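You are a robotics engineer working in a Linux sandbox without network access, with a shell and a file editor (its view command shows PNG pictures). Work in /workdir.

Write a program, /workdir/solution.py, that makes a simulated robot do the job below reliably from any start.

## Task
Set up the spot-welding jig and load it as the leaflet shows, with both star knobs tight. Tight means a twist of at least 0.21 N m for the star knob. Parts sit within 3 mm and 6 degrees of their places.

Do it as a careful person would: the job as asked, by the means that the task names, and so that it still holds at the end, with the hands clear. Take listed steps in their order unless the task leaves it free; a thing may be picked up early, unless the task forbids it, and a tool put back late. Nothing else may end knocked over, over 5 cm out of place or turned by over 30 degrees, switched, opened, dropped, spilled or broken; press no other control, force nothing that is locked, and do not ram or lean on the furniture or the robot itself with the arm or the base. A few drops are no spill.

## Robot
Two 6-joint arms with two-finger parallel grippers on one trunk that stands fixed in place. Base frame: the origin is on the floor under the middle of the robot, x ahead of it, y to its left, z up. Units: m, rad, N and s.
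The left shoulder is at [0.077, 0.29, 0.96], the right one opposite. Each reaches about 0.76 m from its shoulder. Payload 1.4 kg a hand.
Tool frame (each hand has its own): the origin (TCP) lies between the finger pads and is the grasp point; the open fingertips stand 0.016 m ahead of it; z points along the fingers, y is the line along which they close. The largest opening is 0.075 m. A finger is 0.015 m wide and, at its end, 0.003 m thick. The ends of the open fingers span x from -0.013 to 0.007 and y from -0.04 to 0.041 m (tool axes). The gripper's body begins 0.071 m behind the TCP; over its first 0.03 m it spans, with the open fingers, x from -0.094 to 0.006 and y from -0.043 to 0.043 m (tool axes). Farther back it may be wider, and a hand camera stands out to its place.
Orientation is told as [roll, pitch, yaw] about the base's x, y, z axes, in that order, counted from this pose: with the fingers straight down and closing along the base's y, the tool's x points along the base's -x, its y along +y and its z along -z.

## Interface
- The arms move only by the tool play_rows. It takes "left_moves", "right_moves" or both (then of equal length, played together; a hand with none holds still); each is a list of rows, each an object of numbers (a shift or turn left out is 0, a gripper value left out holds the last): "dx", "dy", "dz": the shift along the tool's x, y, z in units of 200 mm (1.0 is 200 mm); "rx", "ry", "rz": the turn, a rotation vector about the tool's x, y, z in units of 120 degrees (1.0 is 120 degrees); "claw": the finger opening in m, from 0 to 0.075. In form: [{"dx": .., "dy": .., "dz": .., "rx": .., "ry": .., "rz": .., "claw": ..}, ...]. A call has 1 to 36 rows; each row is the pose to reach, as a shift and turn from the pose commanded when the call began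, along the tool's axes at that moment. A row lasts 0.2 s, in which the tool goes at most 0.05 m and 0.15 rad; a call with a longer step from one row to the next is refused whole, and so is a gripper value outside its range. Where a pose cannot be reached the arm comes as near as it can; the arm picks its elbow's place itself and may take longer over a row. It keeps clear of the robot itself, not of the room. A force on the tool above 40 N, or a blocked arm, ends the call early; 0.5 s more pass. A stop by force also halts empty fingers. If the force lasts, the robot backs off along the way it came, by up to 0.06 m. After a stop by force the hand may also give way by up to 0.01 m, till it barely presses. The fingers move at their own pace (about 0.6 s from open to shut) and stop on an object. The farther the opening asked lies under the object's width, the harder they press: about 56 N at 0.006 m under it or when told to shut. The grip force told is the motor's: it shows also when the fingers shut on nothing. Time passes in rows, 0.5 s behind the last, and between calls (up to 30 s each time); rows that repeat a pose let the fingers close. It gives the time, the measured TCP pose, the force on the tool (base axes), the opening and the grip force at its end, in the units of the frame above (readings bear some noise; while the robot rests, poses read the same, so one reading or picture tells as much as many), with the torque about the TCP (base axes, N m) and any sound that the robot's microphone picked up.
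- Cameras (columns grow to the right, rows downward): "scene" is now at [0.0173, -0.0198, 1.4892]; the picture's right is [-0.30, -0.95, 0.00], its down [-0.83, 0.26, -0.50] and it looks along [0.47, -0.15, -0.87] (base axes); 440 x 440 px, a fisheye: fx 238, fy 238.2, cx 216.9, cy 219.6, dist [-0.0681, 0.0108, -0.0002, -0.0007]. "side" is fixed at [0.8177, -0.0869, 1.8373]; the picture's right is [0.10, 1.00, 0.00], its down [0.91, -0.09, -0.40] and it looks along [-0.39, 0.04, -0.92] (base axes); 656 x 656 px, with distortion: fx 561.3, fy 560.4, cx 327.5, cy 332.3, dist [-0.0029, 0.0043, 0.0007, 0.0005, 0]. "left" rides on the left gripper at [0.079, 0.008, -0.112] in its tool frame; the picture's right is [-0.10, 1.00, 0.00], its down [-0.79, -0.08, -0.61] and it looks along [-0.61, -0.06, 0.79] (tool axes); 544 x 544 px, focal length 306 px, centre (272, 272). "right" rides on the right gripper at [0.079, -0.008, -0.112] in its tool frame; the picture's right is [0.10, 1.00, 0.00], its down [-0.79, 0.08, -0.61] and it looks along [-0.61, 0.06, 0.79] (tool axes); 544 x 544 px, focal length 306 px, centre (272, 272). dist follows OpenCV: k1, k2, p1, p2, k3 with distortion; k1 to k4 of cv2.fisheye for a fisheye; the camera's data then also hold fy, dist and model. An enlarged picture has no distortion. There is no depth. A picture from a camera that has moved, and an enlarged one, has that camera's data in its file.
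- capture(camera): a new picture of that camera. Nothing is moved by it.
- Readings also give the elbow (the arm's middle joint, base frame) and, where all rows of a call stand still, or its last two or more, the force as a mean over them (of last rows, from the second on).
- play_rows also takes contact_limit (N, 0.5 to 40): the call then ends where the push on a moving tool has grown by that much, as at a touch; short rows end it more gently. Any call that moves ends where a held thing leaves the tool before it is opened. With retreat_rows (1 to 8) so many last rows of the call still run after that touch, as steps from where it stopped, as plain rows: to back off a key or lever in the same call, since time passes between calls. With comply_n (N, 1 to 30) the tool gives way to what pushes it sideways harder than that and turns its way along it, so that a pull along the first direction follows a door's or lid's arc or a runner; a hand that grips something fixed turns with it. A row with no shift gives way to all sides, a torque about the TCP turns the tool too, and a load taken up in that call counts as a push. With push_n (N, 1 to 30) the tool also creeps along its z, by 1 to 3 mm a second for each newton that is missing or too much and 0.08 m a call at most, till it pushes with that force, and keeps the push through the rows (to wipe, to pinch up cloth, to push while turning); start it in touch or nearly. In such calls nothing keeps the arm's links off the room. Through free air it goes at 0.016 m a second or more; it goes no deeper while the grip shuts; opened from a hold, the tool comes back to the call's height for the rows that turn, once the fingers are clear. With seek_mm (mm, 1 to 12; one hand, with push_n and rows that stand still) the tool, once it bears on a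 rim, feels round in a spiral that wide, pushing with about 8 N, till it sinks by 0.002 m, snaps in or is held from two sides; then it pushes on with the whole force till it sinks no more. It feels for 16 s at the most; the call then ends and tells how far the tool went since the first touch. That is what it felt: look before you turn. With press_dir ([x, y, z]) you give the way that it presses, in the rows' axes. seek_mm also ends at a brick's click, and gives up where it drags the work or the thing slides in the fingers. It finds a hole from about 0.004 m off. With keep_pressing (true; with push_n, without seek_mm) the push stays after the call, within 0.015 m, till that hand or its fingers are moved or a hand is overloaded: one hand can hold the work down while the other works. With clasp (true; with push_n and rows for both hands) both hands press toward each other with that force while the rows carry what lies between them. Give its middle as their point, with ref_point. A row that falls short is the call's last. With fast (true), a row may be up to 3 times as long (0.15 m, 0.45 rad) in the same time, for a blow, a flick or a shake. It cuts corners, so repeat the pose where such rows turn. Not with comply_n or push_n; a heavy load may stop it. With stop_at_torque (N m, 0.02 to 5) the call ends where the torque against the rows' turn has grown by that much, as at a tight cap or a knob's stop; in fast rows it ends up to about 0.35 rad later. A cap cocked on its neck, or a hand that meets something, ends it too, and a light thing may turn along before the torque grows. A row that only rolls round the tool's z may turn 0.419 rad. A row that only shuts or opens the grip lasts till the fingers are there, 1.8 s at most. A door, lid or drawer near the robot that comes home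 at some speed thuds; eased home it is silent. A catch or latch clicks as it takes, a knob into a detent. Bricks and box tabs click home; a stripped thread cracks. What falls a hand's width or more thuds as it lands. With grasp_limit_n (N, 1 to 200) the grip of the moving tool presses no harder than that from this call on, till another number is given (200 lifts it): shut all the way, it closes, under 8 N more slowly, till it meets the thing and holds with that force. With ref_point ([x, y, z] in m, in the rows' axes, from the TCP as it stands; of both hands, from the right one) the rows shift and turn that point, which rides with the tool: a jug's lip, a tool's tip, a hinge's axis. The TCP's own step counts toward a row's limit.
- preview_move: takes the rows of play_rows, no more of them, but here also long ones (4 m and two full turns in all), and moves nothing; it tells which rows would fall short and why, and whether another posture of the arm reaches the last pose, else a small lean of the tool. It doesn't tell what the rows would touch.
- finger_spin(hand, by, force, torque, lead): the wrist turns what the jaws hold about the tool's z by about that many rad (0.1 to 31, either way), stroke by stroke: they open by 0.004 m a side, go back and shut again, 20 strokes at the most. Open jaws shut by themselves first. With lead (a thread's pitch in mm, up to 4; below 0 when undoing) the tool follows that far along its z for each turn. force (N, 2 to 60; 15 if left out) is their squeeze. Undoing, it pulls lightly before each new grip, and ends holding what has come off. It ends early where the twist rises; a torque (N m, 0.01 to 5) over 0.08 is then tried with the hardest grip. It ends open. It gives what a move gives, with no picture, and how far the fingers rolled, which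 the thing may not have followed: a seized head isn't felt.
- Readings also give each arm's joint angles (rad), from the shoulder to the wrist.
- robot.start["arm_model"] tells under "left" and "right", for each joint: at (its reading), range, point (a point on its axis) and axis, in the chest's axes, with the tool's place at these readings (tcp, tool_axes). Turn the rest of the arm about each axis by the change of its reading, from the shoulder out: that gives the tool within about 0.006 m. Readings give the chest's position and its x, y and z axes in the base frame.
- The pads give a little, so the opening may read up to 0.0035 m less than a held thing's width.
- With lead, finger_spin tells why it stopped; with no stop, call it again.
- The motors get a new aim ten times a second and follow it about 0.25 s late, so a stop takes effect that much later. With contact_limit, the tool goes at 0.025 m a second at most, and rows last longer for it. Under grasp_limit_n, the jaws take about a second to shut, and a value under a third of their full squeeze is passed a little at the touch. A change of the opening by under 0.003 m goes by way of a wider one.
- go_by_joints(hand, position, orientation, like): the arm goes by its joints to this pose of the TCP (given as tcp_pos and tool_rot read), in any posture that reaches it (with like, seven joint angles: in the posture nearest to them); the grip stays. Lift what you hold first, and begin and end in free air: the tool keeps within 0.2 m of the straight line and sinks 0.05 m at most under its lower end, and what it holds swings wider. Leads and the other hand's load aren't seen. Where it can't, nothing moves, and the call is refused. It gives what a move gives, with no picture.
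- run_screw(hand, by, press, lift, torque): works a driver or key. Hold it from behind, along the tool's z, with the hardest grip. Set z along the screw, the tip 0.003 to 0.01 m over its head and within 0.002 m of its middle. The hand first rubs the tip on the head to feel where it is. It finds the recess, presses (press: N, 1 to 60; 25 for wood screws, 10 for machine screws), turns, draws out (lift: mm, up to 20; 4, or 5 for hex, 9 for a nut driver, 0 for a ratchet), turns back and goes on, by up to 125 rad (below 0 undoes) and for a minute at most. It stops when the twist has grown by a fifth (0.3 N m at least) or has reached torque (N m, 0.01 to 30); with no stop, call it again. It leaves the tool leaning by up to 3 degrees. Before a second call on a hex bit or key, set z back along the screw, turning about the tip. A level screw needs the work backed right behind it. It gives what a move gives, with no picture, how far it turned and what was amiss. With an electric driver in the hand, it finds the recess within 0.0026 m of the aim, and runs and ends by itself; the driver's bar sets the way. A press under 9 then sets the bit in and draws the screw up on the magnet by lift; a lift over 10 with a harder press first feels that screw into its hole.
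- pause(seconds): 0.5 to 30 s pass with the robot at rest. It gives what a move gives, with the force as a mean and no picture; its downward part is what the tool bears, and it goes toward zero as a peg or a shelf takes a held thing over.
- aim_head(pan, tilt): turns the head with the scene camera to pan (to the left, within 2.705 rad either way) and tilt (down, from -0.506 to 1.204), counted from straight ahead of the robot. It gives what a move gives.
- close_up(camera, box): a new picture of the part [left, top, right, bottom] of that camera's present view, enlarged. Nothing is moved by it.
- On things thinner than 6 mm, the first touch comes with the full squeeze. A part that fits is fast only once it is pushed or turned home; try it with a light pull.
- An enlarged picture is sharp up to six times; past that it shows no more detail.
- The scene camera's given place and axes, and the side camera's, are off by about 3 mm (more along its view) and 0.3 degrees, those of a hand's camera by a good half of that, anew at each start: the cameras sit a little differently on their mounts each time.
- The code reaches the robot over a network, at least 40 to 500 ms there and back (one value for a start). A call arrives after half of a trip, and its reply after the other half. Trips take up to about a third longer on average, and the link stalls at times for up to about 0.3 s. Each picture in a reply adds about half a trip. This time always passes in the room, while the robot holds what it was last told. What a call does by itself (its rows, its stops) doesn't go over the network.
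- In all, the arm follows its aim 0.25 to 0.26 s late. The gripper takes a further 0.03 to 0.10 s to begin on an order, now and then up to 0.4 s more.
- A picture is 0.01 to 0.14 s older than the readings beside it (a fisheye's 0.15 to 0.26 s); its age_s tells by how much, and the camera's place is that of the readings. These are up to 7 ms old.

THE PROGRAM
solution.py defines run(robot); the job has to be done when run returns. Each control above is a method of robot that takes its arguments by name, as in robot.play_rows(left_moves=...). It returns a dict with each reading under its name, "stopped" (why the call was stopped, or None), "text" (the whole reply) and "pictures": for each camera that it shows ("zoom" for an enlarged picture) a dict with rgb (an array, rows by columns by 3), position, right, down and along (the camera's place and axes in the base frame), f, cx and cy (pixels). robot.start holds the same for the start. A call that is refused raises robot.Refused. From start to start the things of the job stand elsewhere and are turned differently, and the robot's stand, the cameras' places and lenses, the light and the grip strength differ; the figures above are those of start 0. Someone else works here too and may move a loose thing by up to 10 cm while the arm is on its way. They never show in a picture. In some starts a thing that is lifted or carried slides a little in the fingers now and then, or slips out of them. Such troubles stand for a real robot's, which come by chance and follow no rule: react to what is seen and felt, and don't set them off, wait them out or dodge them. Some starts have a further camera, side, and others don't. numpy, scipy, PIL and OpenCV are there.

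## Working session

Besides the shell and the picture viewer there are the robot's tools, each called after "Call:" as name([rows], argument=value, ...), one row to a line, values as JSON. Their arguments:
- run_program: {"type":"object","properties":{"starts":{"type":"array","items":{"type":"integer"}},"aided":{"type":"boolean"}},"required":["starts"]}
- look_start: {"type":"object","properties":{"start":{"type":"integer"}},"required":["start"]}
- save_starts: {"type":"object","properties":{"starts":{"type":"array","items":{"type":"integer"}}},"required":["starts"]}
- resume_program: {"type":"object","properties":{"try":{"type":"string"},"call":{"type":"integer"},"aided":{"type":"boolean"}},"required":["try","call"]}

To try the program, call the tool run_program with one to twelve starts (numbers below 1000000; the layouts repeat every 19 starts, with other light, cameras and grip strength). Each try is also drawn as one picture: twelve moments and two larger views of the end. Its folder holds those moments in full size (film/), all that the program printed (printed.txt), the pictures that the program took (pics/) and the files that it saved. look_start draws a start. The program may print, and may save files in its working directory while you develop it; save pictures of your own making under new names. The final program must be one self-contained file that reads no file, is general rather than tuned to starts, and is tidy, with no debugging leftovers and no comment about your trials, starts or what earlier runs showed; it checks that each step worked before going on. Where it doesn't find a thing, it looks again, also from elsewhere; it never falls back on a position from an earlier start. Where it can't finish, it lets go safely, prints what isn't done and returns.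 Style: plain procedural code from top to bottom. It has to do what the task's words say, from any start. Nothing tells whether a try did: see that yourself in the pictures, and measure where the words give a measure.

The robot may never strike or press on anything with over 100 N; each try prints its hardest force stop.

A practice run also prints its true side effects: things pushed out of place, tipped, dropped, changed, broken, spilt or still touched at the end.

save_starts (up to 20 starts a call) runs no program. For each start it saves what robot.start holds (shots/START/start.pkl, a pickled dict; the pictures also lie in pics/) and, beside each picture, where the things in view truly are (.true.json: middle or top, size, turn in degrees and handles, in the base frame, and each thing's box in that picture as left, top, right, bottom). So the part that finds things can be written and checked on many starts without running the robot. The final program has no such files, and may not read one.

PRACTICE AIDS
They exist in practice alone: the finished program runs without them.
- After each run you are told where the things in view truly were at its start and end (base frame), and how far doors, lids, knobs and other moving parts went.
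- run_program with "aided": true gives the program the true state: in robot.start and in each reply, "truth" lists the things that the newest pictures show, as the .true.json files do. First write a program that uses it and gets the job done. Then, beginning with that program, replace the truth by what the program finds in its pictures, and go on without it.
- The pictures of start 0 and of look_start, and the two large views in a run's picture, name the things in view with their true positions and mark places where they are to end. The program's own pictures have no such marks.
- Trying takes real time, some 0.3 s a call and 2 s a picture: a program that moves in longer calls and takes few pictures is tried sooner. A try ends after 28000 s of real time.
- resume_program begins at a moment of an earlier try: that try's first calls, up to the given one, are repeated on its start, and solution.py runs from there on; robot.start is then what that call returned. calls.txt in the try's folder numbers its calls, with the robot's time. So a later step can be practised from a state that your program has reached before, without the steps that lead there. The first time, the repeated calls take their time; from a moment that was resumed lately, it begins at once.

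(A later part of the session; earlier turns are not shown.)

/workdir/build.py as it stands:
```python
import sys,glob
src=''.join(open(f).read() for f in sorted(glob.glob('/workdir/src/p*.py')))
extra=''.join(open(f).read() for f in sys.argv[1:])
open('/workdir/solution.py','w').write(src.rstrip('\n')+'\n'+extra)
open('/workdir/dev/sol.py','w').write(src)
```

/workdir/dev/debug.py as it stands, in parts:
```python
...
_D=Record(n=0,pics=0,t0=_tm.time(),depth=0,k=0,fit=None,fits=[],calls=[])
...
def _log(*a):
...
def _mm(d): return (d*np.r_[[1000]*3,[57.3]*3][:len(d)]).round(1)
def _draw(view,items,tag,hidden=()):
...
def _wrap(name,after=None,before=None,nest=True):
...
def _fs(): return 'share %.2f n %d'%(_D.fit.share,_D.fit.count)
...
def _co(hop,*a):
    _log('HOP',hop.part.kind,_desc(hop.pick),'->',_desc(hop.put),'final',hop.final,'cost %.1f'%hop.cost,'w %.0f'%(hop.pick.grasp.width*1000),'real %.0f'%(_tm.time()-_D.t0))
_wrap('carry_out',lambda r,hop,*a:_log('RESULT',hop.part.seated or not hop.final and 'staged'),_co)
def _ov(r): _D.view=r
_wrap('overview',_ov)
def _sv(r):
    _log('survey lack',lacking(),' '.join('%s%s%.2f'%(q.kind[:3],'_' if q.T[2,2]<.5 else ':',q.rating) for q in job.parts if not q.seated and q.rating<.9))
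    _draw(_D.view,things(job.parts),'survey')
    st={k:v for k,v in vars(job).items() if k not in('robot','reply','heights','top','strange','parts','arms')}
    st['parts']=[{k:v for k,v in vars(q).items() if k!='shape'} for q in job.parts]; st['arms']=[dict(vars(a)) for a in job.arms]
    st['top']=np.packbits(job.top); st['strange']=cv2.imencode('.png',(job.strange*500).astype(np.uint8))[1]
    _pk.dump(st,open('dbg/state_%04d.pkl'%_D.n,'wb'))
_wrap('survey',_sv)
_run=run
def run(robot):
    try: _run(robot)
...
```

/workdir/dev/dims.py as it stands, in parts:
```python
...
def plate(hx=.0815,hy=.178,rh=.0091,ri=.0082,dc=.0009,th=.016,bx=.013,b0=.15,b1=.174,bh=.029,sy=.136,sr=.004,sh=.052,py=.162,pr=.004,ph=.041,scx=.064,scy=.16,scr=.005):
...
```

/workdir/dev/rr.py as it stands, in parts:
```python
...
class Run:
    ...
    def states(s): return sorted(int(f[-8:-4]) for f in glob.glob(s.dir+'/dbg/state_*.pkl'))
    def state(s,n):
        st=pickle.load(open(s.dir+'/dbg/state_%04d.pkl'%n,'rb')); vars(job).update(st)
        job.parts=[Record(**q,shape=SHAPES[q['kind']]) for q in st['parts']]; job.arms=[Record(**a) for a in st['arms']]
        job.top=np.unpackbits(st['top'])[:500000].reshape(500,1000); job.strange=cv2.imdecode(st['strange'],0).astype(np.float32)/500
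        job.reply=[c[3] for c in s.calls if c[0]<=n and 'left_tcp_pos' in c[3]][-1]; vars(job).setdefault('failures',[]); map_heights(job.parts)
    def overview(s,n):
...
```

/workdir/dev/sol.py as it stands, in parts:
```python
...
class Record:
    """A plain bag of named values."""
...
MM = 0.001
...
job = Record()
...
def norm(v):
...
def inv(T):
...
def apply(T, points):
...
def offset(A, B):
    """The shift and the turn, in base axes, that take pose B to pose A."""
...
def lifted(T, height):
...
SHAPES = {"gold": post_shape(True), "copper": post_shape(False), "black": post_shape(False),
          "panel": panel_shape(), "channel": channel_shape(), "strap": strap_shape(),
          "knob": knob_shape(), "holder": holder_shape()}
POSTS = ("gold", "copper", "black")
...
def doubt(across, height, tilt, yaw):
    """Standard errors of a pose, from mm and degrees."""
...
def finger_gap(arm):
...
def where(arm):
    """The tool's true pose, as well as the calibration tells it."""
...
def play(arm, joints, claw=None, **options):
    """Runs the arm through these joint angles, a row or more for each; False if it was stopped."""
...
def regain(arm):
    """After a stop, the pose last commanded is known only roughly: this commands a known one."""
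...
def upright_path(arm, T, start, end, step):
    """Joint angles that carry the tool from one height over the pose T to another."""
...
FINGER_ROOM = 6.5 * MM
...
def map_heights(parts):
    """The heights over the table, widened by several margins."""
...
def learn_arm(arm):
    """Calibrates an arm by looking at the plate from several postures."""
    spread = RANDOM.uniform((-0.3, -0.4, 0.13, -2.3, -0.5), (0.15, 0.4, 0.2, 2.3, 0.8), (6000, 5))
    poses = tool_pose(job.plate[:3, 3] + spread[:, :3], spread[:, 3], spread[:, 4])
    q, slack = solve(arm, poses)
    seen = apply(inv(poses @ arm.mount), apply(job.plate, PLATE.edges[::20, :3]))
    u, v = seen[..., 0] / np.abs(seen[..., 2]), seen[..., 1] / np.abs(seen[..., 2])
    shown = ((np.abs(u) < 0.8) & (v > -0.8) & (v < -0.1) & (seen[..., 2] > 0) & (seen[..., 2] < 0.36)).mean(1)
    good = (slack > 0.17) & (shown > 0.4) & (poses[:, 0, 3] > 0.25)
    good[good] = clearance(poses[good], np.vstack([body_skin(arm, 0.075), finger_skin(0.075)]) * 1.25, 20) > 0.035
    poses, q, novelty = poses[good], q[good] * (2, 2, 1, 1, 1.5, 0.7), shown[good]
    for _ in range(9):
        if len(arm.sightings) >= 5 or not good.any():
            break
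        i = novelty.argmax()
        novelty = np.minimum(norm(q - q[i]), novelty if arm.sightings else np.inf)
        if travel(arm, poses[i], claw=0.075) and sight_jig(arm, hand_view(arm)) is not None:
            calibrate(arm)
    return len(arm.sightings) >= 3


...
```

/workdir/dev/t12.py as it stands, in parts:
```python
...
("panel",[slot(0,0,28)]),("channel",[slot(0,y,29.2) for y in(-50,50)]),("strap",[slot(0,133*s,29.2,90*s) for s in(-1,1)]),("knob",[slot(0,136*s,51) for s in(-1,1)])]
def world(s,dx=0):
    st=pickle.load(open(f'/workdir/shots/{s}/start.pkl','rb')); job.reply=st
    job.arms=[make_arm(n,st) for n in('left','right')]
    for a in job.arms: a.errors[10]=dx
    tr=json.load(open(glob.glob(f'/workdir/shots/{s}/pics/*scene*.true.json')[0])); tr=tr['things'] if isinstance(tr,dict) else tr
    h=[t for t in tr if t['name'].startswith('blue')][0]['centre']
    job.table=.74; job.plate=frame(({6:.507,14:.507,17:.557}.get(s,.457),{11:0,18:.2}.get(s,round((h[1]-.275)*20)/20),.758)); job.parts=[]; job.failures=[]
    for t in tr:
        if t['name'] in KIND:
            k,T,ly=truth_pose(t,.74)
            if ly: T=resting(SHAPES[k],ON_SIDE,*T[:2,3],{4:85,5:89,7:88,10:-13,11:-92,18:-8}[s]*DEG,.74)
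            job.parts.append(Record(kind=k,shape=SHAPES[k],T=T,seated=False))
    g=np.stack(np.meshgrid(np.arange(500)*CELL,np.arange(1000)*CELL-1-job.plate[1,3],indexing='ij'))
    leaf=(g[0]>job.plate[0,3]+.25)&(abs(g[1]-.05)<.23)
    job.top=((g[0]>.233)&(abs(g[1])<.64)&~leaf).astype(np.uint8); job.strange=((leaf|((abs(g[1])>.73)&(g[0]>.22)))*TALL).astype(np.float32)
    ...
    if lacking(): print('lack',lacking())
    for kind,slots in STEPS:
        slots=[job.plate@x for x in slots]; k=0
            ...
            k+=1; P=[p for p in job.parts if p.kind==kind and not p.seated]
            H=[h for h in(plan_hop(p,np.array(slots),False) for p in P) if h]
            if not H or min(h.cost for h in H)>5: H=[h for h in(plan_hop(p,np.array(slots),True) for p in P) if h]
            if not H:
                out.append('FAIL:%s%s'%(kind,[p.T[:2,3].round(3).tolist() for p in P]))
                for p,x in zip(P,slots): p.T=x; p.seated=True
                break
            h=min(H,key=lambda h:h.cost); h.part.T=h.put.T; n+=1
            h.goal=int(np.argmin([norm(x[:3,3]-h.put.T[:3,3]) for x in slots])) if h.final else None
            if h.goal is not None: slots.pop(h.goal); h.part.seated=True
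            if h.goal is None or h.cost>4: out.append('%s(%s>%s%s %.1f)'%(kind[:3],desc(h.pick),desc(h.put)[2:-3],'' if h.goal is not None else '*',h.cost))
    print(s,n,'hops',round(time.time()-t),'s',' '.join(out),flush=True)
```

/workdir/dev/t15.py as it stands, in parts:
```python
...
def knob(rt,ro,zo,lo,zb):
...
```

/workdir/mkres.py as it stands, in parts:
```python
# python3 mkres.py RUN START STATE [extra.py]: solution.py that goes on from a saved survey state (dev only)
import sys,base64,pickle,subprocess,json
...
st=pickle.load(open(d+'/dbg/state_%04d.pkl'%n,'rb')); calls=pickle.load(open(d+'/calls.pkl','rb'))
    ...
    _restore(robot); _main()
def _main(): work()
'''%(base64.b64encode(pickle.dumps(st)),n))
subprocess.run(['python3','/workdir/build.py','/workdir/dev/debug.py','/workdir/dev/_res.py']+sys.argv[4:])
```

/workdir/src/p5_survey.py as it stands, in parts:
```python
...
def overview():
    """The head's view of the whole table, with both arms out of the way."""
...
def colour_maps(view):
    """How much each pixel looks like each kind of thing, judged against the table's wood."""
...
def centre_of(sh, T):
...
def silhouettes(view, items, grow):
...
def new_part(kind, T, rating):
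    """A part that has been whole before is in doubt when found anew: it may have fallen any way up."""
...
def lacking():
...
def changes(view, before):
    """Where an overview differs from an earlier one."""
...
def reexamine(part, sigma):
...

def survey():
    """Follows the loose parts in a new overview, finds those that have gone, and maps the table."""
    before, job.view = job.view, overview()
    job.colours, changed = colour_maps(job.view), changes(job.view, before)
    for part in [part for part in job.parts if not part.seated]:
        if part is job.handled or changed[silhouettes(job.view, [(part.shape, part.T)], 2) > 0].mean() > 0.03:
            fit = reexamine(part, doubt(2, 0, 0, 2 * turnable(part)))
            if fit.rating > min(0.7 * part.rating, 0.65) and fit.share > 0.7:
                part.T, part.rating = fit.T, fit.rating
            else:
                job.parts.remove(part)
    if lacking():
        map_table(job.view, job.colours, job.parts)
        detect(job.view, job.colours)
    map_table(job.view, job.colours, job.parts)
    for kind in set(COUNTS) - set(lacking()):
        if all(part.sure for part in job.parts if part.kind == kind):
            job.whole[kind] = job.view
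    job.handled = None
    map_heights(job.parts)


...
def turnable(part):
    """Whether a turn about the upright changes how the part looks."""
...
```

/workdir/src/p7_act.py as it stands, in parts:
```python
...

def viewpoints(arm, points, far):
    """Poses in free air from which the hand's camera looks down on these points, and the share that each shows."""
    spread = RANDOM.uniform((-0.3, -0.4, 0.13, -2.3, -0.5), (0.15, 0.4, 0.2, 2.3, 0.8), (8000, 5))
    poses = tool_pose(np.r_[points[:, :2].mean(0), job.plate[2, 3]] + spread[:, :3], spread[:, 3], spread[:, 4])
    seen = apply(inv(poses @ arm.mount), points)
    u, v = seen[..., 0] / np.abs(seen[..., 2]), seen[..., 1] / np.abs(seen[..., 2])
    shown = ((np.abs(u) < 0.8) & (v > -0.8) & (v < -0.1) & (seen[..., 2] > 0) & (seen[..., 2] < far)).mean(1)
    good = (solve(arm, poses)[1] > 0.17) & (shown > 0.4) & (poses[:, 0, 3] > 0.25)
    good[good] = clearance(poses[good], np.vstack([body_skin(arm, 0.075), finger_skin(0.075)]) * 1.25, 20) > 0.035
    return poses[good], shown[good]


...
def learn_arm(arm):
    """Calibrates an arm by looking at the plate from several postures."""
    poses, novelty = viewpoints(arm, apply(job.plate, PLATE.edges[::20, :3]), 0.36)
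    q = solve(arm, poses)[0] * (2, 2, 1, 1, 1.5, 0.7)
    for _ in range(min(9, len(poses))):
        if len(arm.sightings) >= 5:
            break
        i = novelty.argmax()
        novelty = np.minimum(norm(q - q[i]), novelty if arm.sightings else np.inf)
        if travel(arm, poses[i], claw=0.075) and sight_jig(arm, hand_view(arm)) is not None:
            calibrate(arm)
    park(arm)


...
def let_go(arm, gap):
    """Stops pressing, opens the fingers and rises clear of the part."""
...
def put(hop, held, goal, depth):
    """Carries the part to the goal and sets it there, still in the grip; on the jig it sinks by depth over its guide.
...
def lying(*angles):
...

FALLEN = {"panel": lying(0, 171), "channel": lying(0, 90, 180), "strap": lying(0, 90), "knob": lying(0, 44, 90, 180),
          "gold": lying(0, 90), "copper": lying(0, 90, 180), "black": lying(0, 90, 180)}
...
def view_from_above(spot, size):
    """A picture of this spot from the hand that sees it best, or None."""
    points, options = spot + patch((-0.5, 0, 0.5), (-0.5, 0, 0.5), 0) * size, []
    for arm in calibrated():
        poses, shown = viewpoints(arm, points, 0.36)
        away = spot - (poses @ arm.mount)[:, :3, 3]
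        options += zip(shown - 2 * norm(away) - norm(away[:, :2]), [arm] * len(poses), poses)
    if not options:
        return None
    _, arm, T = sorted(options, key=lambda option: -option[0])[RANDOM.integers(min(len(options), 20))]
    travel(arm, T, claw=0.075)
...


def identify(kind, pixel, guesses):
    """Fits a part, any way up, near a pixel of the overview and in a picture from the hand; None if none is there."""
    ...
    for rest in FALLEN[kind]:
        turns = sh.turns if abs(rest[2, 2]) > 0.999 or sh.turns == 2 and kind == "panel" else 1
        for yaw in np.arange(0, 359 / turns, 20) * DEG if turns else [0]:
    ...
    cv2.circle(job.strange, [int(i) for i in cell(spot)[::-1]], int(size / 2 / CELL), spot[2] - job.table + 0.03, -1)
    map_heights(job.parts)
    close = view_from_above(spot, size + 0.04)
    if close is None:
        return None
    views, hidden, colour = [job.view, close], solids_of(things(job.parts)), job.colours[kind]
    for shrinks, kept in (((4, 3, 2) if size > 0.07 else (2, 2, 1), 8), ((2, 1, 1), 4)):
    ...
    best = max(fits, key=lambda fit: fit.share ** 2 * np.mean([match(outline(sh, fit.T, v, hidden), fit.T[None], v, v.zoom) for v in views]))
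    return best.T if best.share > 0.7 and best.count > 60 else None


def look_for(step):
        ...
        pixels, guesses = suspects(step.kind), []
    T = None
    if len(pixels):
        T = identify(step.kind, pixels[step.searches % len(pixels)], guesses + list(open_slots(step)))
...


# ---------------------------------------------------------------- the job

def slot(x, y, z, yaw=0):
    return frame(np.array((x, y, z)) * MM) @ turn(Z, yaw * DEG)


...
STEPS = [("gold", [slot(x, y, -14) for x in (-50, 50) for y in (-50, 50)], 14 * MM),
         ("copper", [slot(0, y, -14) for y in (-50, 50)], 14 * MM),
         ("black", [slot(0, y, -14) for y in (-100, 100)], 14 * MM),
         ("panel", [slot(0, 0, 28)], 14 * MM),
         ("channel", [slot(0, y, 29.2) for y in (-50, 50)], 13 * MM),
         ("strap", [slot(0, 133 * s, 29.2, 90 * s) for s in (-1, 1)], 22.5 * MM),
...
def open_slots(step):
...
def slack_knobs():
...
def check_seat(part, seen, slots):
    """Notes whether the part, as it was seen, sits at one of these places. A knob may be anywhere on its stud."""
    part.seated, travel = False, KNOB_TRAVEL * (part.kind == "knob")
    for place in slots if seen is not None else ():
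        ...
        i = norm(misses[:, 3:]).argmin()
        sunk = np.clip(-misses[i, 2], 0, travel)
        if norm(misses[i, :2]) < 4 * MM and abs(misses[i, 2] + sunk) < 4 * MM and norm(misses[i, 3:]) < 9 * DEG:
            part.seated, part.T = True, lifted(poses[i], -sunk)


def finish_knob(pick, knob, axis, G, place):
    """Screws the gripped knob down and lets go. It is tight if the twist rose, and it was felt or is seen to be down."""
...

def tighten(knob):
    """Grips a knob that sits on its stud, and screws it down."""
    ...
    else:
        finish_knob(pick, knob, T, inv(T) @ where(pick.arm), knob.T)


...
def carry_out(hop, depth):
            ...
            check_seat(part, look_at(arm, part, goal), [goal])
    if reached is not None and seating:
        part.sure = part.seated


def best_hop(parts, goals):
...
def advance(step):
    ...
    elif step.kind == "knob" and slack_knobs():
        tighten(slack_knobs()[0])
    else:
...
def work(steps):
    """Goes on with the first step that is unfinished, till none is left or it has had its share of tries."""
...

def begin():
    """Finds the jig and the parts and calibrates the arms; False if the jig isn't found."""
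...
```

```bash
cd /workdir && python3 - <<'E'
f='src/p7_act.py'; s=open(f).read()
def rep(a,b):
    global s
    assert s.count(a)==1,(s.count(a),a)
    s=s.replace(a,b)
rep('''def viewpoints(arm, points, far):''','''def viewpoints(arm, points, lowest):''')
rep('''(-0.3, -0.4, 0.13, -2.3, -0.5), (0.15, 0.4, 0.2, 2.3, 0.8), (8000, 5))''','''(-0.3, -0.4, lowest, -2.3, -0.5), (0.15, 0.4, 0.2, 2.3, 0.8), (8000, 5))''')
rep('(seen[..., 2] < far)','(seen[..., 2] < 0.36)')
rep('PLATE.edges[::20, :3]), 0.36)','PLATE.edges[::20, :3]), 0.13)')
rep('viewpoints(arm, points, 0.36)','viewpoints(arm, points, 0.05)')
rep('"panel": lying(0, 171)','"panel": lying(0)')
rep('''abs(rest[2, 2]) > 0.999 or sh.turns == 2 and kind == "panel" else 1''','''abs(rest[2, 2]) > 0.999 else 1''')
rep('''    return best.T if best.share > 0.7 and best.count > 60 else None
''','''    if best.share < 0.7 or best.count < 60:
        return None
    return lifted(best.T, max(job.table - apply(best.T, sh.corners)[:, 2].min(), 0) * (best.T[2, 3] < job.table + 0.02))
''')
a=s.index('    T = None\n    if len(pixels):'); b=s.index('# ---------------------------------------------------------------- the job')
s=s[:a]+'''    T = identify(step.kind, pixels[step.searches % len(pixels)], guesses + list(open_slots(step))) if len(pixels) else None
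    step.searches += T is None
    if T is not None:
        part = part or new_part(step.kind, T, 0)
        part.T = T
    fit = part and reexamine(part, doubt(0.5, 0, 0, 0))
    if T is not None or (part and fit.share > 0.7):
        check_seat(part, part.T, open_slots(step))
        part.sure, part.rating = True, fit.rating
        job.parts.append(part)


'''+s[b:]
rep('''            part.seated, part.T = True, lifted(poses[i], -sunk)
''','''            part.seated, part.T = True, lifted(poses[i], -sunk)
    part.sure, part.tight = part.seated, part.tight and part.seated
''')
rep('''    if reached is not None and seating:
        part.sure = part.seated
''','')
rep('def tighten(knob):','def tighten(knob, slots):')
rep('''        finish_knob(pick, knob, T, inv(T) @ where(pick.arm), knob.T)''','''        finish_knob(pick, knob, T, inv(T) @ where(pick.arm), slots[norm(offset(slots, T)[:, :2]).argmin()])''')
rep('tighten(slack_knobs()[0])','tighten(slack_knobs()[0], step.slots)')
rep('''def begin():''','''def give_up():
    """Sets down whatever a hand holds, and lets go."""
    for arm in [arm for arm in job.arms if not arm.parked]:
        regain(arm)
        if job.held:
            T = where(arm)
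            play(arm, upright_path(arm, T, 0, job.table + 0.02 - T[2, 3], 5 * MM), contact_limit=12)
        let_go(arm, min(finger_gap(arm) + 2 * FINGER_ROOM, 0.075))


def begin():''')
open(f,'w').write(s)

f='src/p5_survey.py'; s=open(f).read()
a=s.index('def survey():'); b=s.index('    if lacking():\n        map_table')
s=s[:a]+'''def follow(part):
    """Checks in the overview that a part is where it should be; a loose one that isn't there is struck off."""
    fit = reexamine(part, doubt(2, 0, 0, 2 * turnable(part)))
    if part.seated:
        covered = part.kind in POSTS and any(other.kind == "panel" and other.seated for other in job.parts)
        if not covered and fit.count > 40 and (fit.share < 0.6 or norm(offset(fit.T, part.T)[:3]) > 4.5 * MM):
            part.seated = part.sure = False
    elif fit.rating > min(0.7 * part.rating, 0.65) and fit.share > 0.7:
        part.T, part.rating = fit.T, fit.rating
    else:
        job.parts.remove(part)


def survey():
    """Follows the parts in a new overview, finds those that have gone, and maps the table."""
    before, job.view = job.view, overview()
    job.colours, changed = colour_maps(job.view), changes(job.view, before)
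    for part in list(job.parts):
        if part is job.handled or changed[silhouettes(job.view, [(part.shape, part.T)], 2) > 0].mean() > 0.03:
            follow(part)
'''+s[b:]
open(f,'w').write(s)

f='dev/debug.py'; s=open(f).read()
rep("'final',hop.final,","hop.put.purpose,'odd'*hop.pick.grasp.odd,")
rep("hop.part.seated or not hop.final and 'staged')","hop.part.seated or hop.put.purpose!='seat' and 'staged','tight'*int(hop.part.tight))")
rep("not in('robot','reply','heights','top','strange','parts','arms')}","not in('robot','reply','heights','top','strange','parts','arms','view','colours','whole','held','handled')}\n    st['whole_n']={k:v.n for k,v in job.whole.items()}; st['view_n']=job.view.n")
rep("def _ov(r): _D.view=r","def _ov(r): _D.view=r; r.n=_D.n")
rep("'_' if q.T[2,2]<.5 else ':',q.rating) for q in job.parts if not q.seated and q.rating<.9))","'?' if not q.sure else '_' if q.T[2,2]<.5 else ':',q.rating) for q in job.parts if not q.seated and (q.rating<.75 or not q.sure)))")
rep("_run=run\n",'''_wrap('rise',lambda r,arm,h:job.held and _log('rise',r,'sag',(arm.sag*1000).round()))
_wrap('screw_down',lambda r,*a:_log('NOTE screwed',r[1],'z %.1f'%((r[0][2,3]-job.plate[2,3])*1000)))
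_wrap('tighten',None,lambda *a:_log('HOP tighten'))
_wrap('set_aside',None,lambda *a:_log('NOTE set aside'))
def _vfa(r,*a): _D.close=r
_wrap('view_from_above',_vfa)
def _id(r,kind,pixel,g):
    best=next((f for f in _D.fits[::-1] if r is not None and norm(f.T[:2,3]-r[:2,3])<1e-9),_D.fit)
    _log('NOTE identify',kind,pixel.round(),None if r is None else (centre_of(SHAPES[kind],r).round(3),'up',r[2,:3].round(2)),'share %.2f n %d'%(best.share,best.count))
    if _D.close: _draw(_D.close,[(SHAPES[kind],best.T)],'ident')
_wrap('identify',_id)
_wrap('follow',lambda r,p:p.seated and _D.fit.share<.8 and _D.fit.count>40 and _log('audit',p.kind,_fs(),_mm(offset(_D.fit.T,p.T))[:3]))
_wrap('advance',lambda r,st:r or _log('NOTE idle',st.kind))
_run=run
''')
open(f,'w').write(s)

f='dev/rr.py'; s=open(f).read()
rep("vars(job).setdefault('failures',[]); map_heights(job.parts)","vars(job).setdefault('failures',[]); map_heights(job.parts); job.held=job.handled=None\n        for q in job.parts: vars(q).setdefault('sure',True); vars(q).setdefault('tight',False)\n        if views: job.view=s.overview(n); job.colours=colour_maps(job.view); job.whole={k:s.overview(m) for k,m in st.get('whole_n',{}).items()}")
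rep("def state(s,n):","def state(s,n,views=False):")
open(f,'w').write(s)

f='mkres.py'; s=open(f).read()
rep("map_heights(job.parts)\ndef _run","map_heights(job.parts)\n    job.held=job.handled=None; job.whole={}\n    for q in job.parts: vars(q).setdefault('sure',True); vars(q).setdefault('tight',False)\n    job.view=overview(); survey()\ndef _run")
rep("def _main(): work()","def _main(): work([Record(kind=kind, slots=job.plate @ np.array(slots), depth=depth, tries=0, searches=0) for kind, slots, depth in STEPS])")
open(f,'w').write(s)

f='dev/t12.py'; s=open(f).read()
a=s.index('def slot'); b=s.index('def world'); s=s[:a]+s[b:]
rep("for a in job.arms: a.errors[10]=dx","for a in job.arms: a.errors[10]=dx; a.sightings=[0]*5")
rep("Record(kind=k,shape=SHAPES[k],T=T,seated=False)","Record(kind=k,shape=SHAPES[k],T=T,seated=False,sure=True,tight=False)")
rep("for kind,slots in STEPS:","for kind,slots,_ in STEPS:")
a=s.index("            H=[h for h in(plan_hop"); b=s.index("                out.append('FAIL")
s=s[:a]+"            h=best_hop(P,np.array(slots))\n            if not h:\n"+s[b:]
rep("h=min(H,key=lambda h:h.cost); h.part.T","h.final=h.put.purpose=='seat'; h.part.T")
rep("'' if h.goal is not None else '*'","'' if h.goal is not None else '*'+'O'*h.pick.grasp.odd+'T'*(h.put.purpose=='tip')")
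rep("h.cost>4","h.cost>7")
open(f,'w').write(s)
E
python3 build.py dev/debug.py && python3 -m pyflakes dev/sol.py 2>&1 | head; cd dev && export OMP_NUM_THREADS=1 && (timeout 560 python3 t12.py 0 0 2 4 6 8 10 12 14 16 18 > ../v/a.txt 2>&1 & timeout 560 python3 t12.py 0 1 3 5 7 9 11 13 15 17 > ../v/b.txt 2>&1; wait); cut -c1-420 ../v/a.txt ../v/b.txt
```

```text
python3.13: No module named pyflakes
0 16 hops 26 s str(r p0 s0>p0* 6.2)
2 16 hops 31 s cha(r p-10 s-13>p-10* 6.6)
4 16 hops 23 s bla(l p0 s0>p0* 10.2)
6 16 hops 36 s cha(r p20 s20>p20* 7.9)
8 15 hops 24 s 
10 16 hops 33 s gol(l p20 s0>p20* 11.3)
12 15 hops 31 s FAIL:gold[[0.706, 0.426]] pan(r p0 s0>p0* 6.7)
14 16 hops 23 s gol(l p34 s0>p34* 7.4)
16 16 hops 29 s kno(l p40 s0>p40* 7.4)
18 16 hops 24 s bla(l p30 s0>p30* 11.9)
1 16 hops 28 s gol(l p53 s0>p53 8.6) pan(r p10 s0>p10* 5.5)
3 15 hops 29 s 
5 16 hops 22 s cop(l p0 s0>p0* 10.1)
7 17 hops 43 s bla(l p0 s0>p0* 10.2) cha(r p10 s28>p10* 8.4)
9 15 hops 23 s 
11 15 hops 21 s bla(l p-30 s0>p60 8.6)
13 16 hops 24 s pan(r p0 s0>p0* 6.7) cha(l p44 s-13>p44 7.1)
15 16 hops 19 s bla(l p20 s0>p20* 5.2)
17 16 hops 27 s gol(l p53 s0>p53 9.7) kno(l p50 s0>p50*O 14.3)
```

```bash
cd /workdir && cat > dev/lint.py <<'E'
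import ast,sys,builtins,symtable
src=open('/workdir/dev/sol.py').read()
top=symtable.symtable(src,'s','exec'); defined={s.get_name() for s in top.get_symbols() if s.is_assigned() or s.is_imported() or s.is_namespace()}
used=set()
def walk(t):
    for s in t.get_symbols():
        if s.is_global() and s.is_referenced() or t is top and s.is_referenced(): used.add(s.get_name())
        if t is not top and s.is_local() and s.get_name() in defined and t.get_type()=='function' : print('shadow',t.get_name(),s.get_name())
        if t is not top and s.is_local() and not s.is_referenced() and not s.get_name().startswith(('_','.')) and not t.get_children(): print('unused local',t.get_name(),s.get_name())
    for c in t.get_children(): walk(c)
walk(top)
print('undefined',used-defined-set(dir(builtins))); print('unused',defined-used); print('lines',src.count('\n'),'long',[(i+1,len(l)) for i,l in enumerate(src.split('\n')) if len(l)>130])
E
python3 dev/lint.py
```

```text
shadow circle x
shadow circle y
unused local rectangle z
unused local rectangle corner
unused local rectangle step
shadow rectangle y
shadow rectangle x
unused local box y0
unused local box y1
unused local box z0
unused local box z1
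shadow box x
shadow box y
shadow drum x
unused local drum x
shadow drum y
unused local drum y
unused local drum a
shadow shape s
shadow strap_shape x
shadow channel_shape s
shadow channel_shape x
shadow panel_shape s
shadow panel_shape x
shadow panel_shape y
shadow plate_shape x
shadow plate_shape y
shadow plate_shape s
unused local placed T
shadow outline x
shadow outline y
shadow edge_maps s
unused local search shrink
shadow edge_candidates where
shadow refine where
shadow refine s
shadow make_arm rise
shadow solve s
unused local joint_path stops
shadow stitched s
shadow overview box
shadow resting x
shadow resting y
shadow examine kind
shadow candidates kind
shadow new_part kind
shadow lacking kind
shadow detect kind
shadow survey kind
unused local others_than part
shadow usual_grasps kind
unused local usual_grasps faces
shadow usual_grasps x
shadow usual_grasps y
shadow odd_grasps kind
shadow odd_grasps x
shadow pose_costs rise
shadow holding_costs kind
unused local ways_to_hold grasps
shadow best_fit begin
unused local in_hand helds
shadow suspects kind
unused local dropped pixel
shadow identify kind
shadow slot x
shadow slot y
shadow check_seat travel
shadow finish_knob seat
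shadow run kind
undefined set()
unused {'usual_grasps', 'run', 'ON_SIDE', 'odd_grasps'}
lines 1766 long [(183, 133), (1118, 135), (1304, 131), (1310, 131), (1552, 133), (1555, 141), (1759, 132)]
```

```bash
cd /workdir && sed -i 's/part.seated, travel = False, KNOB_TRAVEL \* (part.kind == "knob")/part.seated, room = False, KNOB_TRAVEL * (part.kind == "knob")/; s/np.clip(-misses\[i, 2\], 0, travel)/np.clip(-misses[i, 2], 0, room)/' src/p7_act.py && python3 build.py dev/debug.py && mkdir -p old/src_018 && cp src/* old/src_018/
```

```text
(no output)
```

Call:
run_program(starts=[20,30,31,33,36,37,19,23], aided=true)

```text
start 20: the program ran to its end; ended at 1550 s after 548 calls; force stops 0; side effects: none; picture: runs/018_start20/film.png
truly, at the start (base frame, m): locating post middle [0.389, 0.551, 0.768], turned 159.0 degrees; locating post middle [0.606, 0.186, 0.768], turned -63.0 degrees; locating post middle [0.43, 0.634, 0.768], turned -83.0 degrees; locating post middle [0.689, 0.44, 0.768], turned 109.0 degrees; rest post middle [0.518, 0.392, 0.761], turned 62.0 degrees; rest post middle [0.297, 0.211, 0.761], turned 168.0 degrees; backing post middle [0.287, 0.565, 0.761], turned -13.0 degrees; backing post middle [0.331, 0.397, 0.761], turned -86.0 degrees; ribbed panel middle [0.387, -0.246, 0.75], turned 92.0 degrees; steel channel middle [0.652, 0.009, 0.751], turned 2.0 degrees; clamp strap middle [0.31, 0.314, 0.746], turned -24.0 degrees; steel channel middle [0.532, -0.142, 0.751], turned 23.0 degrees; clamp strap middle [0.318, 0.106, 0.746], turned 113.0 degrees; star knob middle [0.546, 0.583, 0.749], turned 17.0 degrees; star knob middle [0.285, 0.461, 0.749], turned 115.0 degrees; blue post holder middle [0.44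, 0.475, 0.749], turned -90.0 degrees
truly, at the end (base frame, m): locating post middle [0.41, 0.25, 0.772], turned 115.0 degrees; locating post middle [0.51, 0.25, 0.772], turned -16.0 degrees; locating post middle [0.41, 0.15, 0.772], turned -128.0 degrees; locating post middle [0.51, 0.15, 0.772], turned 123.0 degrees; rest post middle [0.46, 0.1, 0.765], turned 31.0 degrees; rest post middle [0.46, 0.3, 0.765], turned -57.0 degrees; backing post middle [0.46, 0.15, 0.765], turned -58.0 degrees; backing post middle [0.46, 0.25, 0.765], turned 139.0 degrees; ribbed panel middle [0.461, 0.2, 0.796], turned 90.0 degrees; steel channel middle [0.461, 0.25, 0.798], turned -90.0 degrees; clamp strap middle [0.459, 0.067, 0.794], turned -88.0 degrees; steel channel middle [0.46, 0.15, 0.798], turned 90.0 degrees; clamp strap middle [0.46, 0.333, 0.794], turned 90.0 degrees; star knob middle [0.46, 0.064, 0.808], turned -91.0 degrees; star knob middle [0.46, 0.336, 0.808], turned 9.0 degrees; blue post holder middle [0.44, 0.475, 0.749], turned -90.0 degrees
The jig is set up and loaded, and both knobs are tight.

start 30: the program ran to its end; ended at 1540 s after 666 calls; force stops 1, the hardest at 40 N; side effects: none; picture: runs/018_start30/film.png
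truly, at the start (base frame, m): locating post middle [0.603, 0.173, 0.768], turned 74.0 degrees; locating post middle [0.579, 0.393, 0.768], turned -1.0 degrees; locating post middle [0.395, 0.46, 0.768], turned -51.0 degrees; locating post middle [0.573, 0.106, 0.768], turned 79.0 degrees; rest post middle [0.269, 0.277, 0.761], turned 48.0 degrees; rest post middle [0.328, 0.158, 0.752], turned -3.0 degrees; backing post middle [0.433, 0.347, 0.761], turned 39.0 degrees; backing post middle [0.304, 0.352, 0.761], turned -69.0 degrees; ribbed panel middle [0.362, -0.342, 0.75], turned -104.0 degrees; steel channel middle [0.695, -0.384, 0.751], turned 170.0 degrees; clamp strap middle [0.323, 0.085, 0.746], turned -93.0 degrees; steel channel middle [0.497, -0.288, 0.751], turned -173.0 degrees; clamp strap middle [0.306, -0.065, 0.746], turned -50.0 degrees; star knob middle [0.618, 0.325, 0.749], turned -157.0 degrees; star knob middle [0.488, 0.416, 0.749], turned 97.0 degrees; blue post holder middle [0.412, 0.253, 0.749], turned -93.0 degrees
truly, at the end (base frame, m): locating post middle [0.51, -0.05, 0.772], turned 89.0 degrees; locating post middle [0.41, -0.05, 0.772], turned -46.0 degrees; locating post middle [0.41, 0.05, 0.772], turned 69.0 degrees; locating post middle [0.51, 0.05, 0.772], turned 110.0 degrees; rest post middle [0.46, 0.1, 0.765], turned -177.0 degrees; rest post middle [0.46, -0.1, 0.765], turned 86.0 degrees; backing post middle [0.46, -0.05, 0.765], turned 38.0 degrees; backing post middle [0.46, 0.05, 0.765], turned -24.0 degrees; ribbed panel middle [0.46, 0.001, 0.796], turned -90.0 degrees; steel channel middle [0.46, 0.051, 0.798], turned -90.0 degrees; clamp strap middle [0.46, 0.133, 0.794], turned 90.0 degrees; steel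 channel middle [0.46, -0.049, 0.798], turned 90.0 degrees; clamp strap middle [0.459, -0.133, 0.794], turned -87.0 degrees; star knob middle [0.46, -0.136, 0.808], turned 72.0 degrees; star knob middle [0.46, 0.136, 0.808], turned 23.0 degrees
The jig is set up and loaded, and both knobs are tight.

start 31: the program ran to its end; ended at 1462 s after 593 calls; force stops 0; side effects: none; picture: runs/018_start31/film.png
truly, at the start (base frame, m): locating post middle [0.322, 0.665, 0.768], turned 133.0 degrees; locating post middle [0.601, 0.57, 0.768], turned 69.0 degrees; locating post middle [0.317, 0.27, 0.768], turned -131.0 degrees; locating post middle [0.706, 0.426, 0.768], turned 23.0 degrees; rest post middle [0.582, 0.368, 0.761], turned -147.0 degrees; rest post middle [0.295, 0.571, 0.761], turned -68.0 degrees; backing post middle [0.296, 0.456, 0.761], turned -178.0 degrees; backing post middle [0.326, 0.35, 0.761], turned 9.0 degrees; ribbed panel middle [0.432, -0.239, 0.75], turned -77.0 degrees; steel channel middle [0.502, -0.038, 0.751], turned -106.0 degrees; clamp strap middle [0.3, 0.207, 0.746], turned -26.0 degrees; steel channel middle [0.617, 0.109, 0.751], turned 36.0 degrees; clamp strap middle [0.312, 0.141, 0.746], turned -2.0 degrees; star knob middle [0.546, 0.67, 0.749], turned 5.0 degrees; star knob middle [0.45, 0.674, 0.749], turned 7.0 degrees; blue post holder middle [0.44, 0.475, 0.749], turned -90.0 degrees
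truly, at the end (base frame, m): locating post middle [0.41, 0.15, 0.772], turned 43.0 degrees; locating post middle [0.51, 0.25, 0.772], turned 24.0 degrees; locating post middle [0.51, 0.15, 0.772], turned 24.0 degrees; rest post middle [0.46, 0.1, 0.765], turned 168.0 degrees; rest post middle [0.46, 0.3, 0.765], turned -98.0 degrees; backing post middle [0.46, 0.25, 0.765], turned -148.0 degrees; ribbed panel middle [0.461, 0.2, 0.796], turned -90.0 degrees; steel channel middle [0.46, 0.149, 0.798], turned -90.0 degrees; clamp strap middle [0.459, 0.067, 0.794], turned -90.0 degrees; steel channel middle [0.46, 0.25, 0.798], turned 90.0 degrees; clamp strap middle [0.46, 0.333, 0.794], turned 90.0 degrees; star knob middle [0.46, 0.064, 0.808], turned -152.0 degrees; star knob middle [0.46, 0.336, 0.808], turned -125.0 degrees; blue post holder middle [0.44, 0.475, 0.749], turned -90.0 degrees
The jig is set up and loaded, and both knobs are tight.

start 33: the program ran to its end; ended at 1908 s after 776 calls; force stops 0; side effects: none; picture: runs/018_start33/film.png
truly, at the start (base frame, m): locating post middle [0.414, -0.197, 0.768], turned -123.0 degrees; locating post middle [0.6, 0.271, 0.768], turned 82.0 degrees; locating post middle [0.644, 0.274, 0.768], turned 102.0 degrees; locating post middle [0.487, 0.332, 0.768], turned 13.0 degrees; rest post middle [0.641, -0.08, 0.761], turned -72.0 degrees; rest post middle [0.495, 0.041, 0.761], turned -175.0 degrees; backing post middle [0.551, 0.245, 0.761], turned 53.0 degrees; backing post middle [0.64, 0.214, 0.761], turned -169.0 degrees; ribbed panel middle [0.414, -0.529, 0.75], turned -61.0 degrees; steel channel middle [0.648, -0.259, 0.751], turned -17.0 degrees; clamp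 strap middle [0.358, -0.017, 0.746], turned -30.0 degrees; steel channel middle [0.694, -0.522, 0.751], turned 65.0 degrees; clamp strap middle [0.355, -0.271, 0.746], turned 175.0 degrees; star knob middle [0.332, 0.109, 0.749], turned -45.0 degrees; star knob middle [0.494, 0.239, 0.749], turned 173.0 degrees
truly, at the end (base frame, m): locating post middle [0.46, -0.2, 0.772], turned 72.0 degrees; locating post middle [0.56, -0.1, 0.772], turned 7.0 degrees; locating post middle [0.56, -0.2, 0.772], turned -109.0 degrees; locating post middle [0.46, -0.1, 0.772], turned -2.0 degrees; rest post middle [0.51, -0.25, 0.765], turned -132.0 degrees; rest post middle [0.51, -0.05, 0.765], turned 156.0 degrees; backing post middle [0.51, -0.1, 0.765], turned 8.0 degrees; backing post middle [0.51, -0.2, 0.765], turned 177.0 degrees; ribbed panel middle [0.51, -0.15, 0.796], turned -90.0 degrees; steel channel middle [0.509, -0.2, 0.798], turned -90.0 degrees; clamp strap middle [0.509, -0.017, 0.794], turned 90.0 degrees; steel channel middle [0.51, -0.099, 0.798], turned 90.0 degrees; clamp strap middle [0.51, -0.283, 0.794], turned -90.0 degrees; star knob middle [0.51, -0.286, 0.808], turned -171.0 degrees; star knob middle [0.51, -0.014, 0.808], turned -152.0 degrees
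The jig is set up and loaded, and both knobs are tight.

start 36: the program ran to its end; ended at 1438 s after 577 calls; force stops 1, the hardest at 40 N; side effects: none; picture: runs/018_start36/film.png
truly, at the start (base frame, m): locating post middle [0.384, 0.238, 0.768], turned 80.0 degrees; locating post middle [0.589, 0.194, 0.768], turned 9.0 degrees; locating post middle [0.701, 0.096, 0.768], turned -109.0 degrees; locating post middle [0.569, 0.478, 0.768], turned -55.0 degrees; rest post middle [0.684, -0.097, 0.761], turned -48.0 degrees; rest post middle [0.459, 0.077, 0.761], turned 121.0 degrees; backing post middle [0.482, 0.195, 0.761], turned 82.0 degrees; backing post middle [0.429, 0.37, 0.761], turned 42.0 degrees; ribbed panel middle [0.542, -0.423, 0.75], turned 89.0 degrees; steel channel middle [0.408, -0.012, 0.751], turned -66.0 degrees; clamp strap middle [0.377, 0.128, 0.746], turned -84.0 degrees; steel channel middle [0.718, -0.244, 0.751], turned 93.0 degrees; clamp strap middle [0.475, -0.255, 0.746], turned -154.0 degrees; star knob middle [0.448, 0.139, 0.749], turned -62.0 degrees; star knob middle [0.744, 0.214, 0.749], turned -160.0 degrees; blue post holder middle [0.54, 0.275, 0.749], turned -90.0 degrees
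truly, at the end (base frame, m): locating post middle [0.51, 0.05, 0.772], turned -115.0 degrees; locating post middle [0.61, 0.05, 0.772], turned 53.0 degrees; locating post middle [0.61, -0.05, 0.772], turned -79.0 degrees; locating post middle [0.51, -0.05, 0.772], turned -100.0 degrees; rest post middle [0.56, -0.1, 0.765], turned 22.0 degrees; rest post middle [0.56, 0.1, 0.765], turned 121.0 degrees; backing post middle [0.56, -0.05, 0.765], turned 97.0 degrees; ribbed panel middle [0.56, 0.0, 0.796], turned 90.0 degrees; steel channel middle [0.56, 0.049, 0.798], turned -90.0 degrees; clamp strap middle [0.561, 0.133, 0.794], turned 93.0 degrees; steel channel middle [0.56, -0.049, 0.799], turned 90.0 degrees; clamp strap middle [0.559, -0.133, 0.794], turned -90.0 degrees; star knob middle [0.56, 0.136, 0.808], turned -110.0 degrees; star knob middle [0.775, 0.212, 0.749], turned -87.0 degrees
Not done: knob

start 37: the program ran to its end; ended at 1554 s after 561 calls; force stops 0; side effects: none; picture: runs/018_start37/film.png
truly, at the start (base frame, m): locating post middle [0.448, 0.548, 0.768], turned 112.0 degrees; locating post middle [0.446, 0.597, 0.768], turned 10.0 degrees; locating post middle [0.305, 0.405, 0.768], turned 30.0 degrees; locating post middle [0.324, 0.241, 0.768], turned 39.0 degrees; rest post middle [0.6, 0.428, 0.752], turned 82.0 degrees; rest post middle [0.291, 0.605, 0.761], turned 59.0 degrees; backing post middle [0.633, 0.422, 0.761], turned -80.0 degrees; backing post middle [0.597, 0.131, 0.761], turned 76.0 degrees; ribbed panel middle [0.307, -0.068, 0.75], turned -89.0 degrees; steel channel middle [0.593, -0.038, 0.751], turned 75.0 degrees; clamp strap middle [0.29, 0.106, 0.746], turned -1.0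 degrees; steel channel middle [0.573, -0.124, 0.751], turned -90.0 degrees; clamp strap middle [0.451, -0.043, 0.746], turned -6.0 degrees; star knob middle [0.318, 0.334, 0.749], turned 132.0 degrees; star knob middle [0.608, 0.222, 0.749], turned 144.0 degrees; blue post holder middle [0.449, 0.451, 0.749], turned -84.0 degrees
truly, at the end (base frame, m): locating post middle [0.51, 0.25, 0.772], turned -128.0 degrees; locating post middle [0.51, 0.15, 0.772], turned -50.0 degrees; locating post middle [0.41, 0.15, 0.772], turned 75.0 degrees; locating post middle [0.41, 0.25, 0.772], turned 98.0 degrees; rest post middle [0.46, 0.1, 0.765], turned 88.0 degrees; rest post middle [0.46, 0.3, 0.765], turned 14.0 degrees; backing post middle [0.46, 0.15, 0.765], turned -111.0 degrees; backing post middle [0.46, 0.25, 0.765], turned 61.0 degrees; ribbed panel middle [0.46, 0.199, 0.796], turned -90.0 degrees; steel channel middle [0.459, 0.15, 0.798], turned 90.0 degrees; clamp strap middle [0.46, 0.333, 0.794], turned 90.0 degrees; steel channel middle [0.459, 0.25, 0.798], turned 90.0 degrees; clamp strap middle [0.461, 0.067, 0.794], turned -90.0 degrees; star knob middle [0.46, 0.336, 0.808], turned 111.0 degrees; star knob middle [0.46, 0.064, 0.808], turned 117.0 degrees; blue post holder middle [0.449, 0.451, 0.749], turned -84.0 degrees
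The jig is set up and loaded, and both knobs are tight.

start 19: the program ran to its end; ended at 1319 s after 529 calls; force stops 0; side effects: jg knob0 on the floor; picture: runs/018_start19/film.png
truly, at the start (base frame, m): locating post middle [0.542, 0.33, 0.768], turned 71.0 degrees; locating post middle [0.581, 0.031, 0.768], turned -114.0 degrees; locating post middle [0.649, 0.195, 0.768], turned 27.0 degrees; locating post middle [0.566, 0.112, 0.768], turned 5.0 degrees; rest post middle [0.33, -0.12, 0.761], turned -6.0 degrees; rest post middle [0.585, 0.269, 0.761], turned -2.0 degrees; backing post middle [0.654, 0.095, 0.761], turned -2.0 degrees; backing post middle [0.462, 0.296, 0.761], turned -140.0 degrees; ribbed panel middle [0.354, -0.441, 0.75], turned 106.0 degrees; steel channel middle [0.553, -0.334, 0.751], turned -60.0 degrees; clamp strap middle [0.593, -0.202, 0.746], turned -109.0 degrees; steel channel middle [0.488, -0.5, 0.751], turned -173.0 degrees; clamp strap middle [0.318, -0.246, 0.746], turned 58.0 degrees; star knob middle [0.273, 0.124, 0.749], turned 157.0 degrees; star knob middle [0.277, 0.236, 0.749], turned -179.0 degrees; blue post holder middle [0.44, 0.175, 0.749], turned -90.0 degrees
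truly, at the end (base frame, m): locating post middle [0.41, -0.05, 0.772], turned -124.0 degrees; locating post middle [0.51, -0.15, 0.772], turned -144.0 degrees; locating post middle [0.41, -0.15, 0.772], turned -3.0 degrees; locating post middle [0.51, -0.05, 0.772], turned -10.0 degrees; rest post middle [0.46, -0.2, 0.765], turned 100.0 degrees; rest post middle [0.46, 0.0, 0.765], turned -121.0 degrees; backing post middle [0.46, -0.15, 0.765], turned -16.0 degrees; backing post middle [0.46, -0.05, 0.765], turned -140.0 degrees; ribbed panel middle [0.461, -0.1, 0.796], turned 90.0 degrees; steel channel middle [0.46, -0.05, 0.798], turned -90.0 degrees; clamp strap middle [0.46, 0.033, 0.794], turned 91.0 degrees; steel channel middle [0.46, -0.15, 0.799], turned -90.0 degrees; clamp strap middle [0.461, -0.233, 0.794], turned -91.0 degrees; star knob middle [-0.428, -0.263, 0.017], turned 179.0 degrees; star knob middle [0.46, 0.036, 0.808], turned -124.0 degrees
Not done: knob

start 23: the program ran to its end; ended at 1603 s after 572 calls; force stops 0; side effects: none; picture: runs/018_start23/film.png
truly, at the start (base frame, m): locating post middle [0.299, 0.335, 0.768], turned 75.0 degrees; locating post middle [0.606, 0.052, 0.768], turned -24.0 degrees; locating post middle [0.314, 0.236, 0.768], turned 143.0 degrees; locating post middle [0.605, 0.144, 0.768], turned -179.0 degrees; rest post middle [0.432, 0.25, 0.752], turned -5.0 degrees; rest post middle [0.435, 0.415, 0.761], turned -166.0 degrees; backing post middle [0.28, 0.538, 0.761], turned -93.0 degrees; backing post middle [0.589, 0.458, 0.761], turned 180.0 degrees; ribbed panel middle [0.362, -0.333, 0.75], turned -97.0 degrees; steel channel middle [0.569, -0.218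, 0.751], turned 51.0 degrees; clamp strap middle [0.312, 0.137, 0.746], turned -32.0 degrees; steel channel middle [0.522, -0.368, 0.751], turned 35.0 degrees; clamp strap middle [0.322, -0.15, 0.746], turned 57.0 degrees; star knob middle [0.49, 0.442, 0.749], turned -136.0 degrees; star knob middle [0.418, 0.512, 0.749], turned -18.0 degrees; blue post holder middle [0.44, 0.325, 0.749], turned -90.0 degrees
truly, at the end (base frame, m): locating post middle [0.41, 0.0, 0.772], turned 135.0 degrees; locating post middle [0.51, 0.0, 0.772], turned -24.0 degrees; locating post middle [0.51, 0.1, 0.772], turned -149.0 degrees; rest post middle [0.46, -0.05, 0.765], turned -27.0 degrees; rest post middle [0.46, 0.15, 0.765], turned -28.0 degrees; backing post middle [0.46, 0.1, 0.765], turned 46.0 degrees; backing post middle [0.46, 0.0, 0.765], turned 111.0 degrees; ribbed panel middle [0.46, 0.05, 0.796], turned -90.0 degrees; steel channel middle [0.46, 0.101, 0.798], turned 90.0 degrees; clamp strap middle [0.46, 0.183, 0.794], turned 90.0 degrees; steel channel middle [0.46, 0.0, 0.798], turned 90.0 degrees; clamp strap middle [0.46, -0.083, 0.794], turned -90.0 degrees; star knob middle [0.46, -0.086, 0.808], turned 148.0 degrees; star knob middle [0.46, 0.186, 0.808], turned -82.0 degrees
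The jig is set up and loaded, and both knobs are tight.
```

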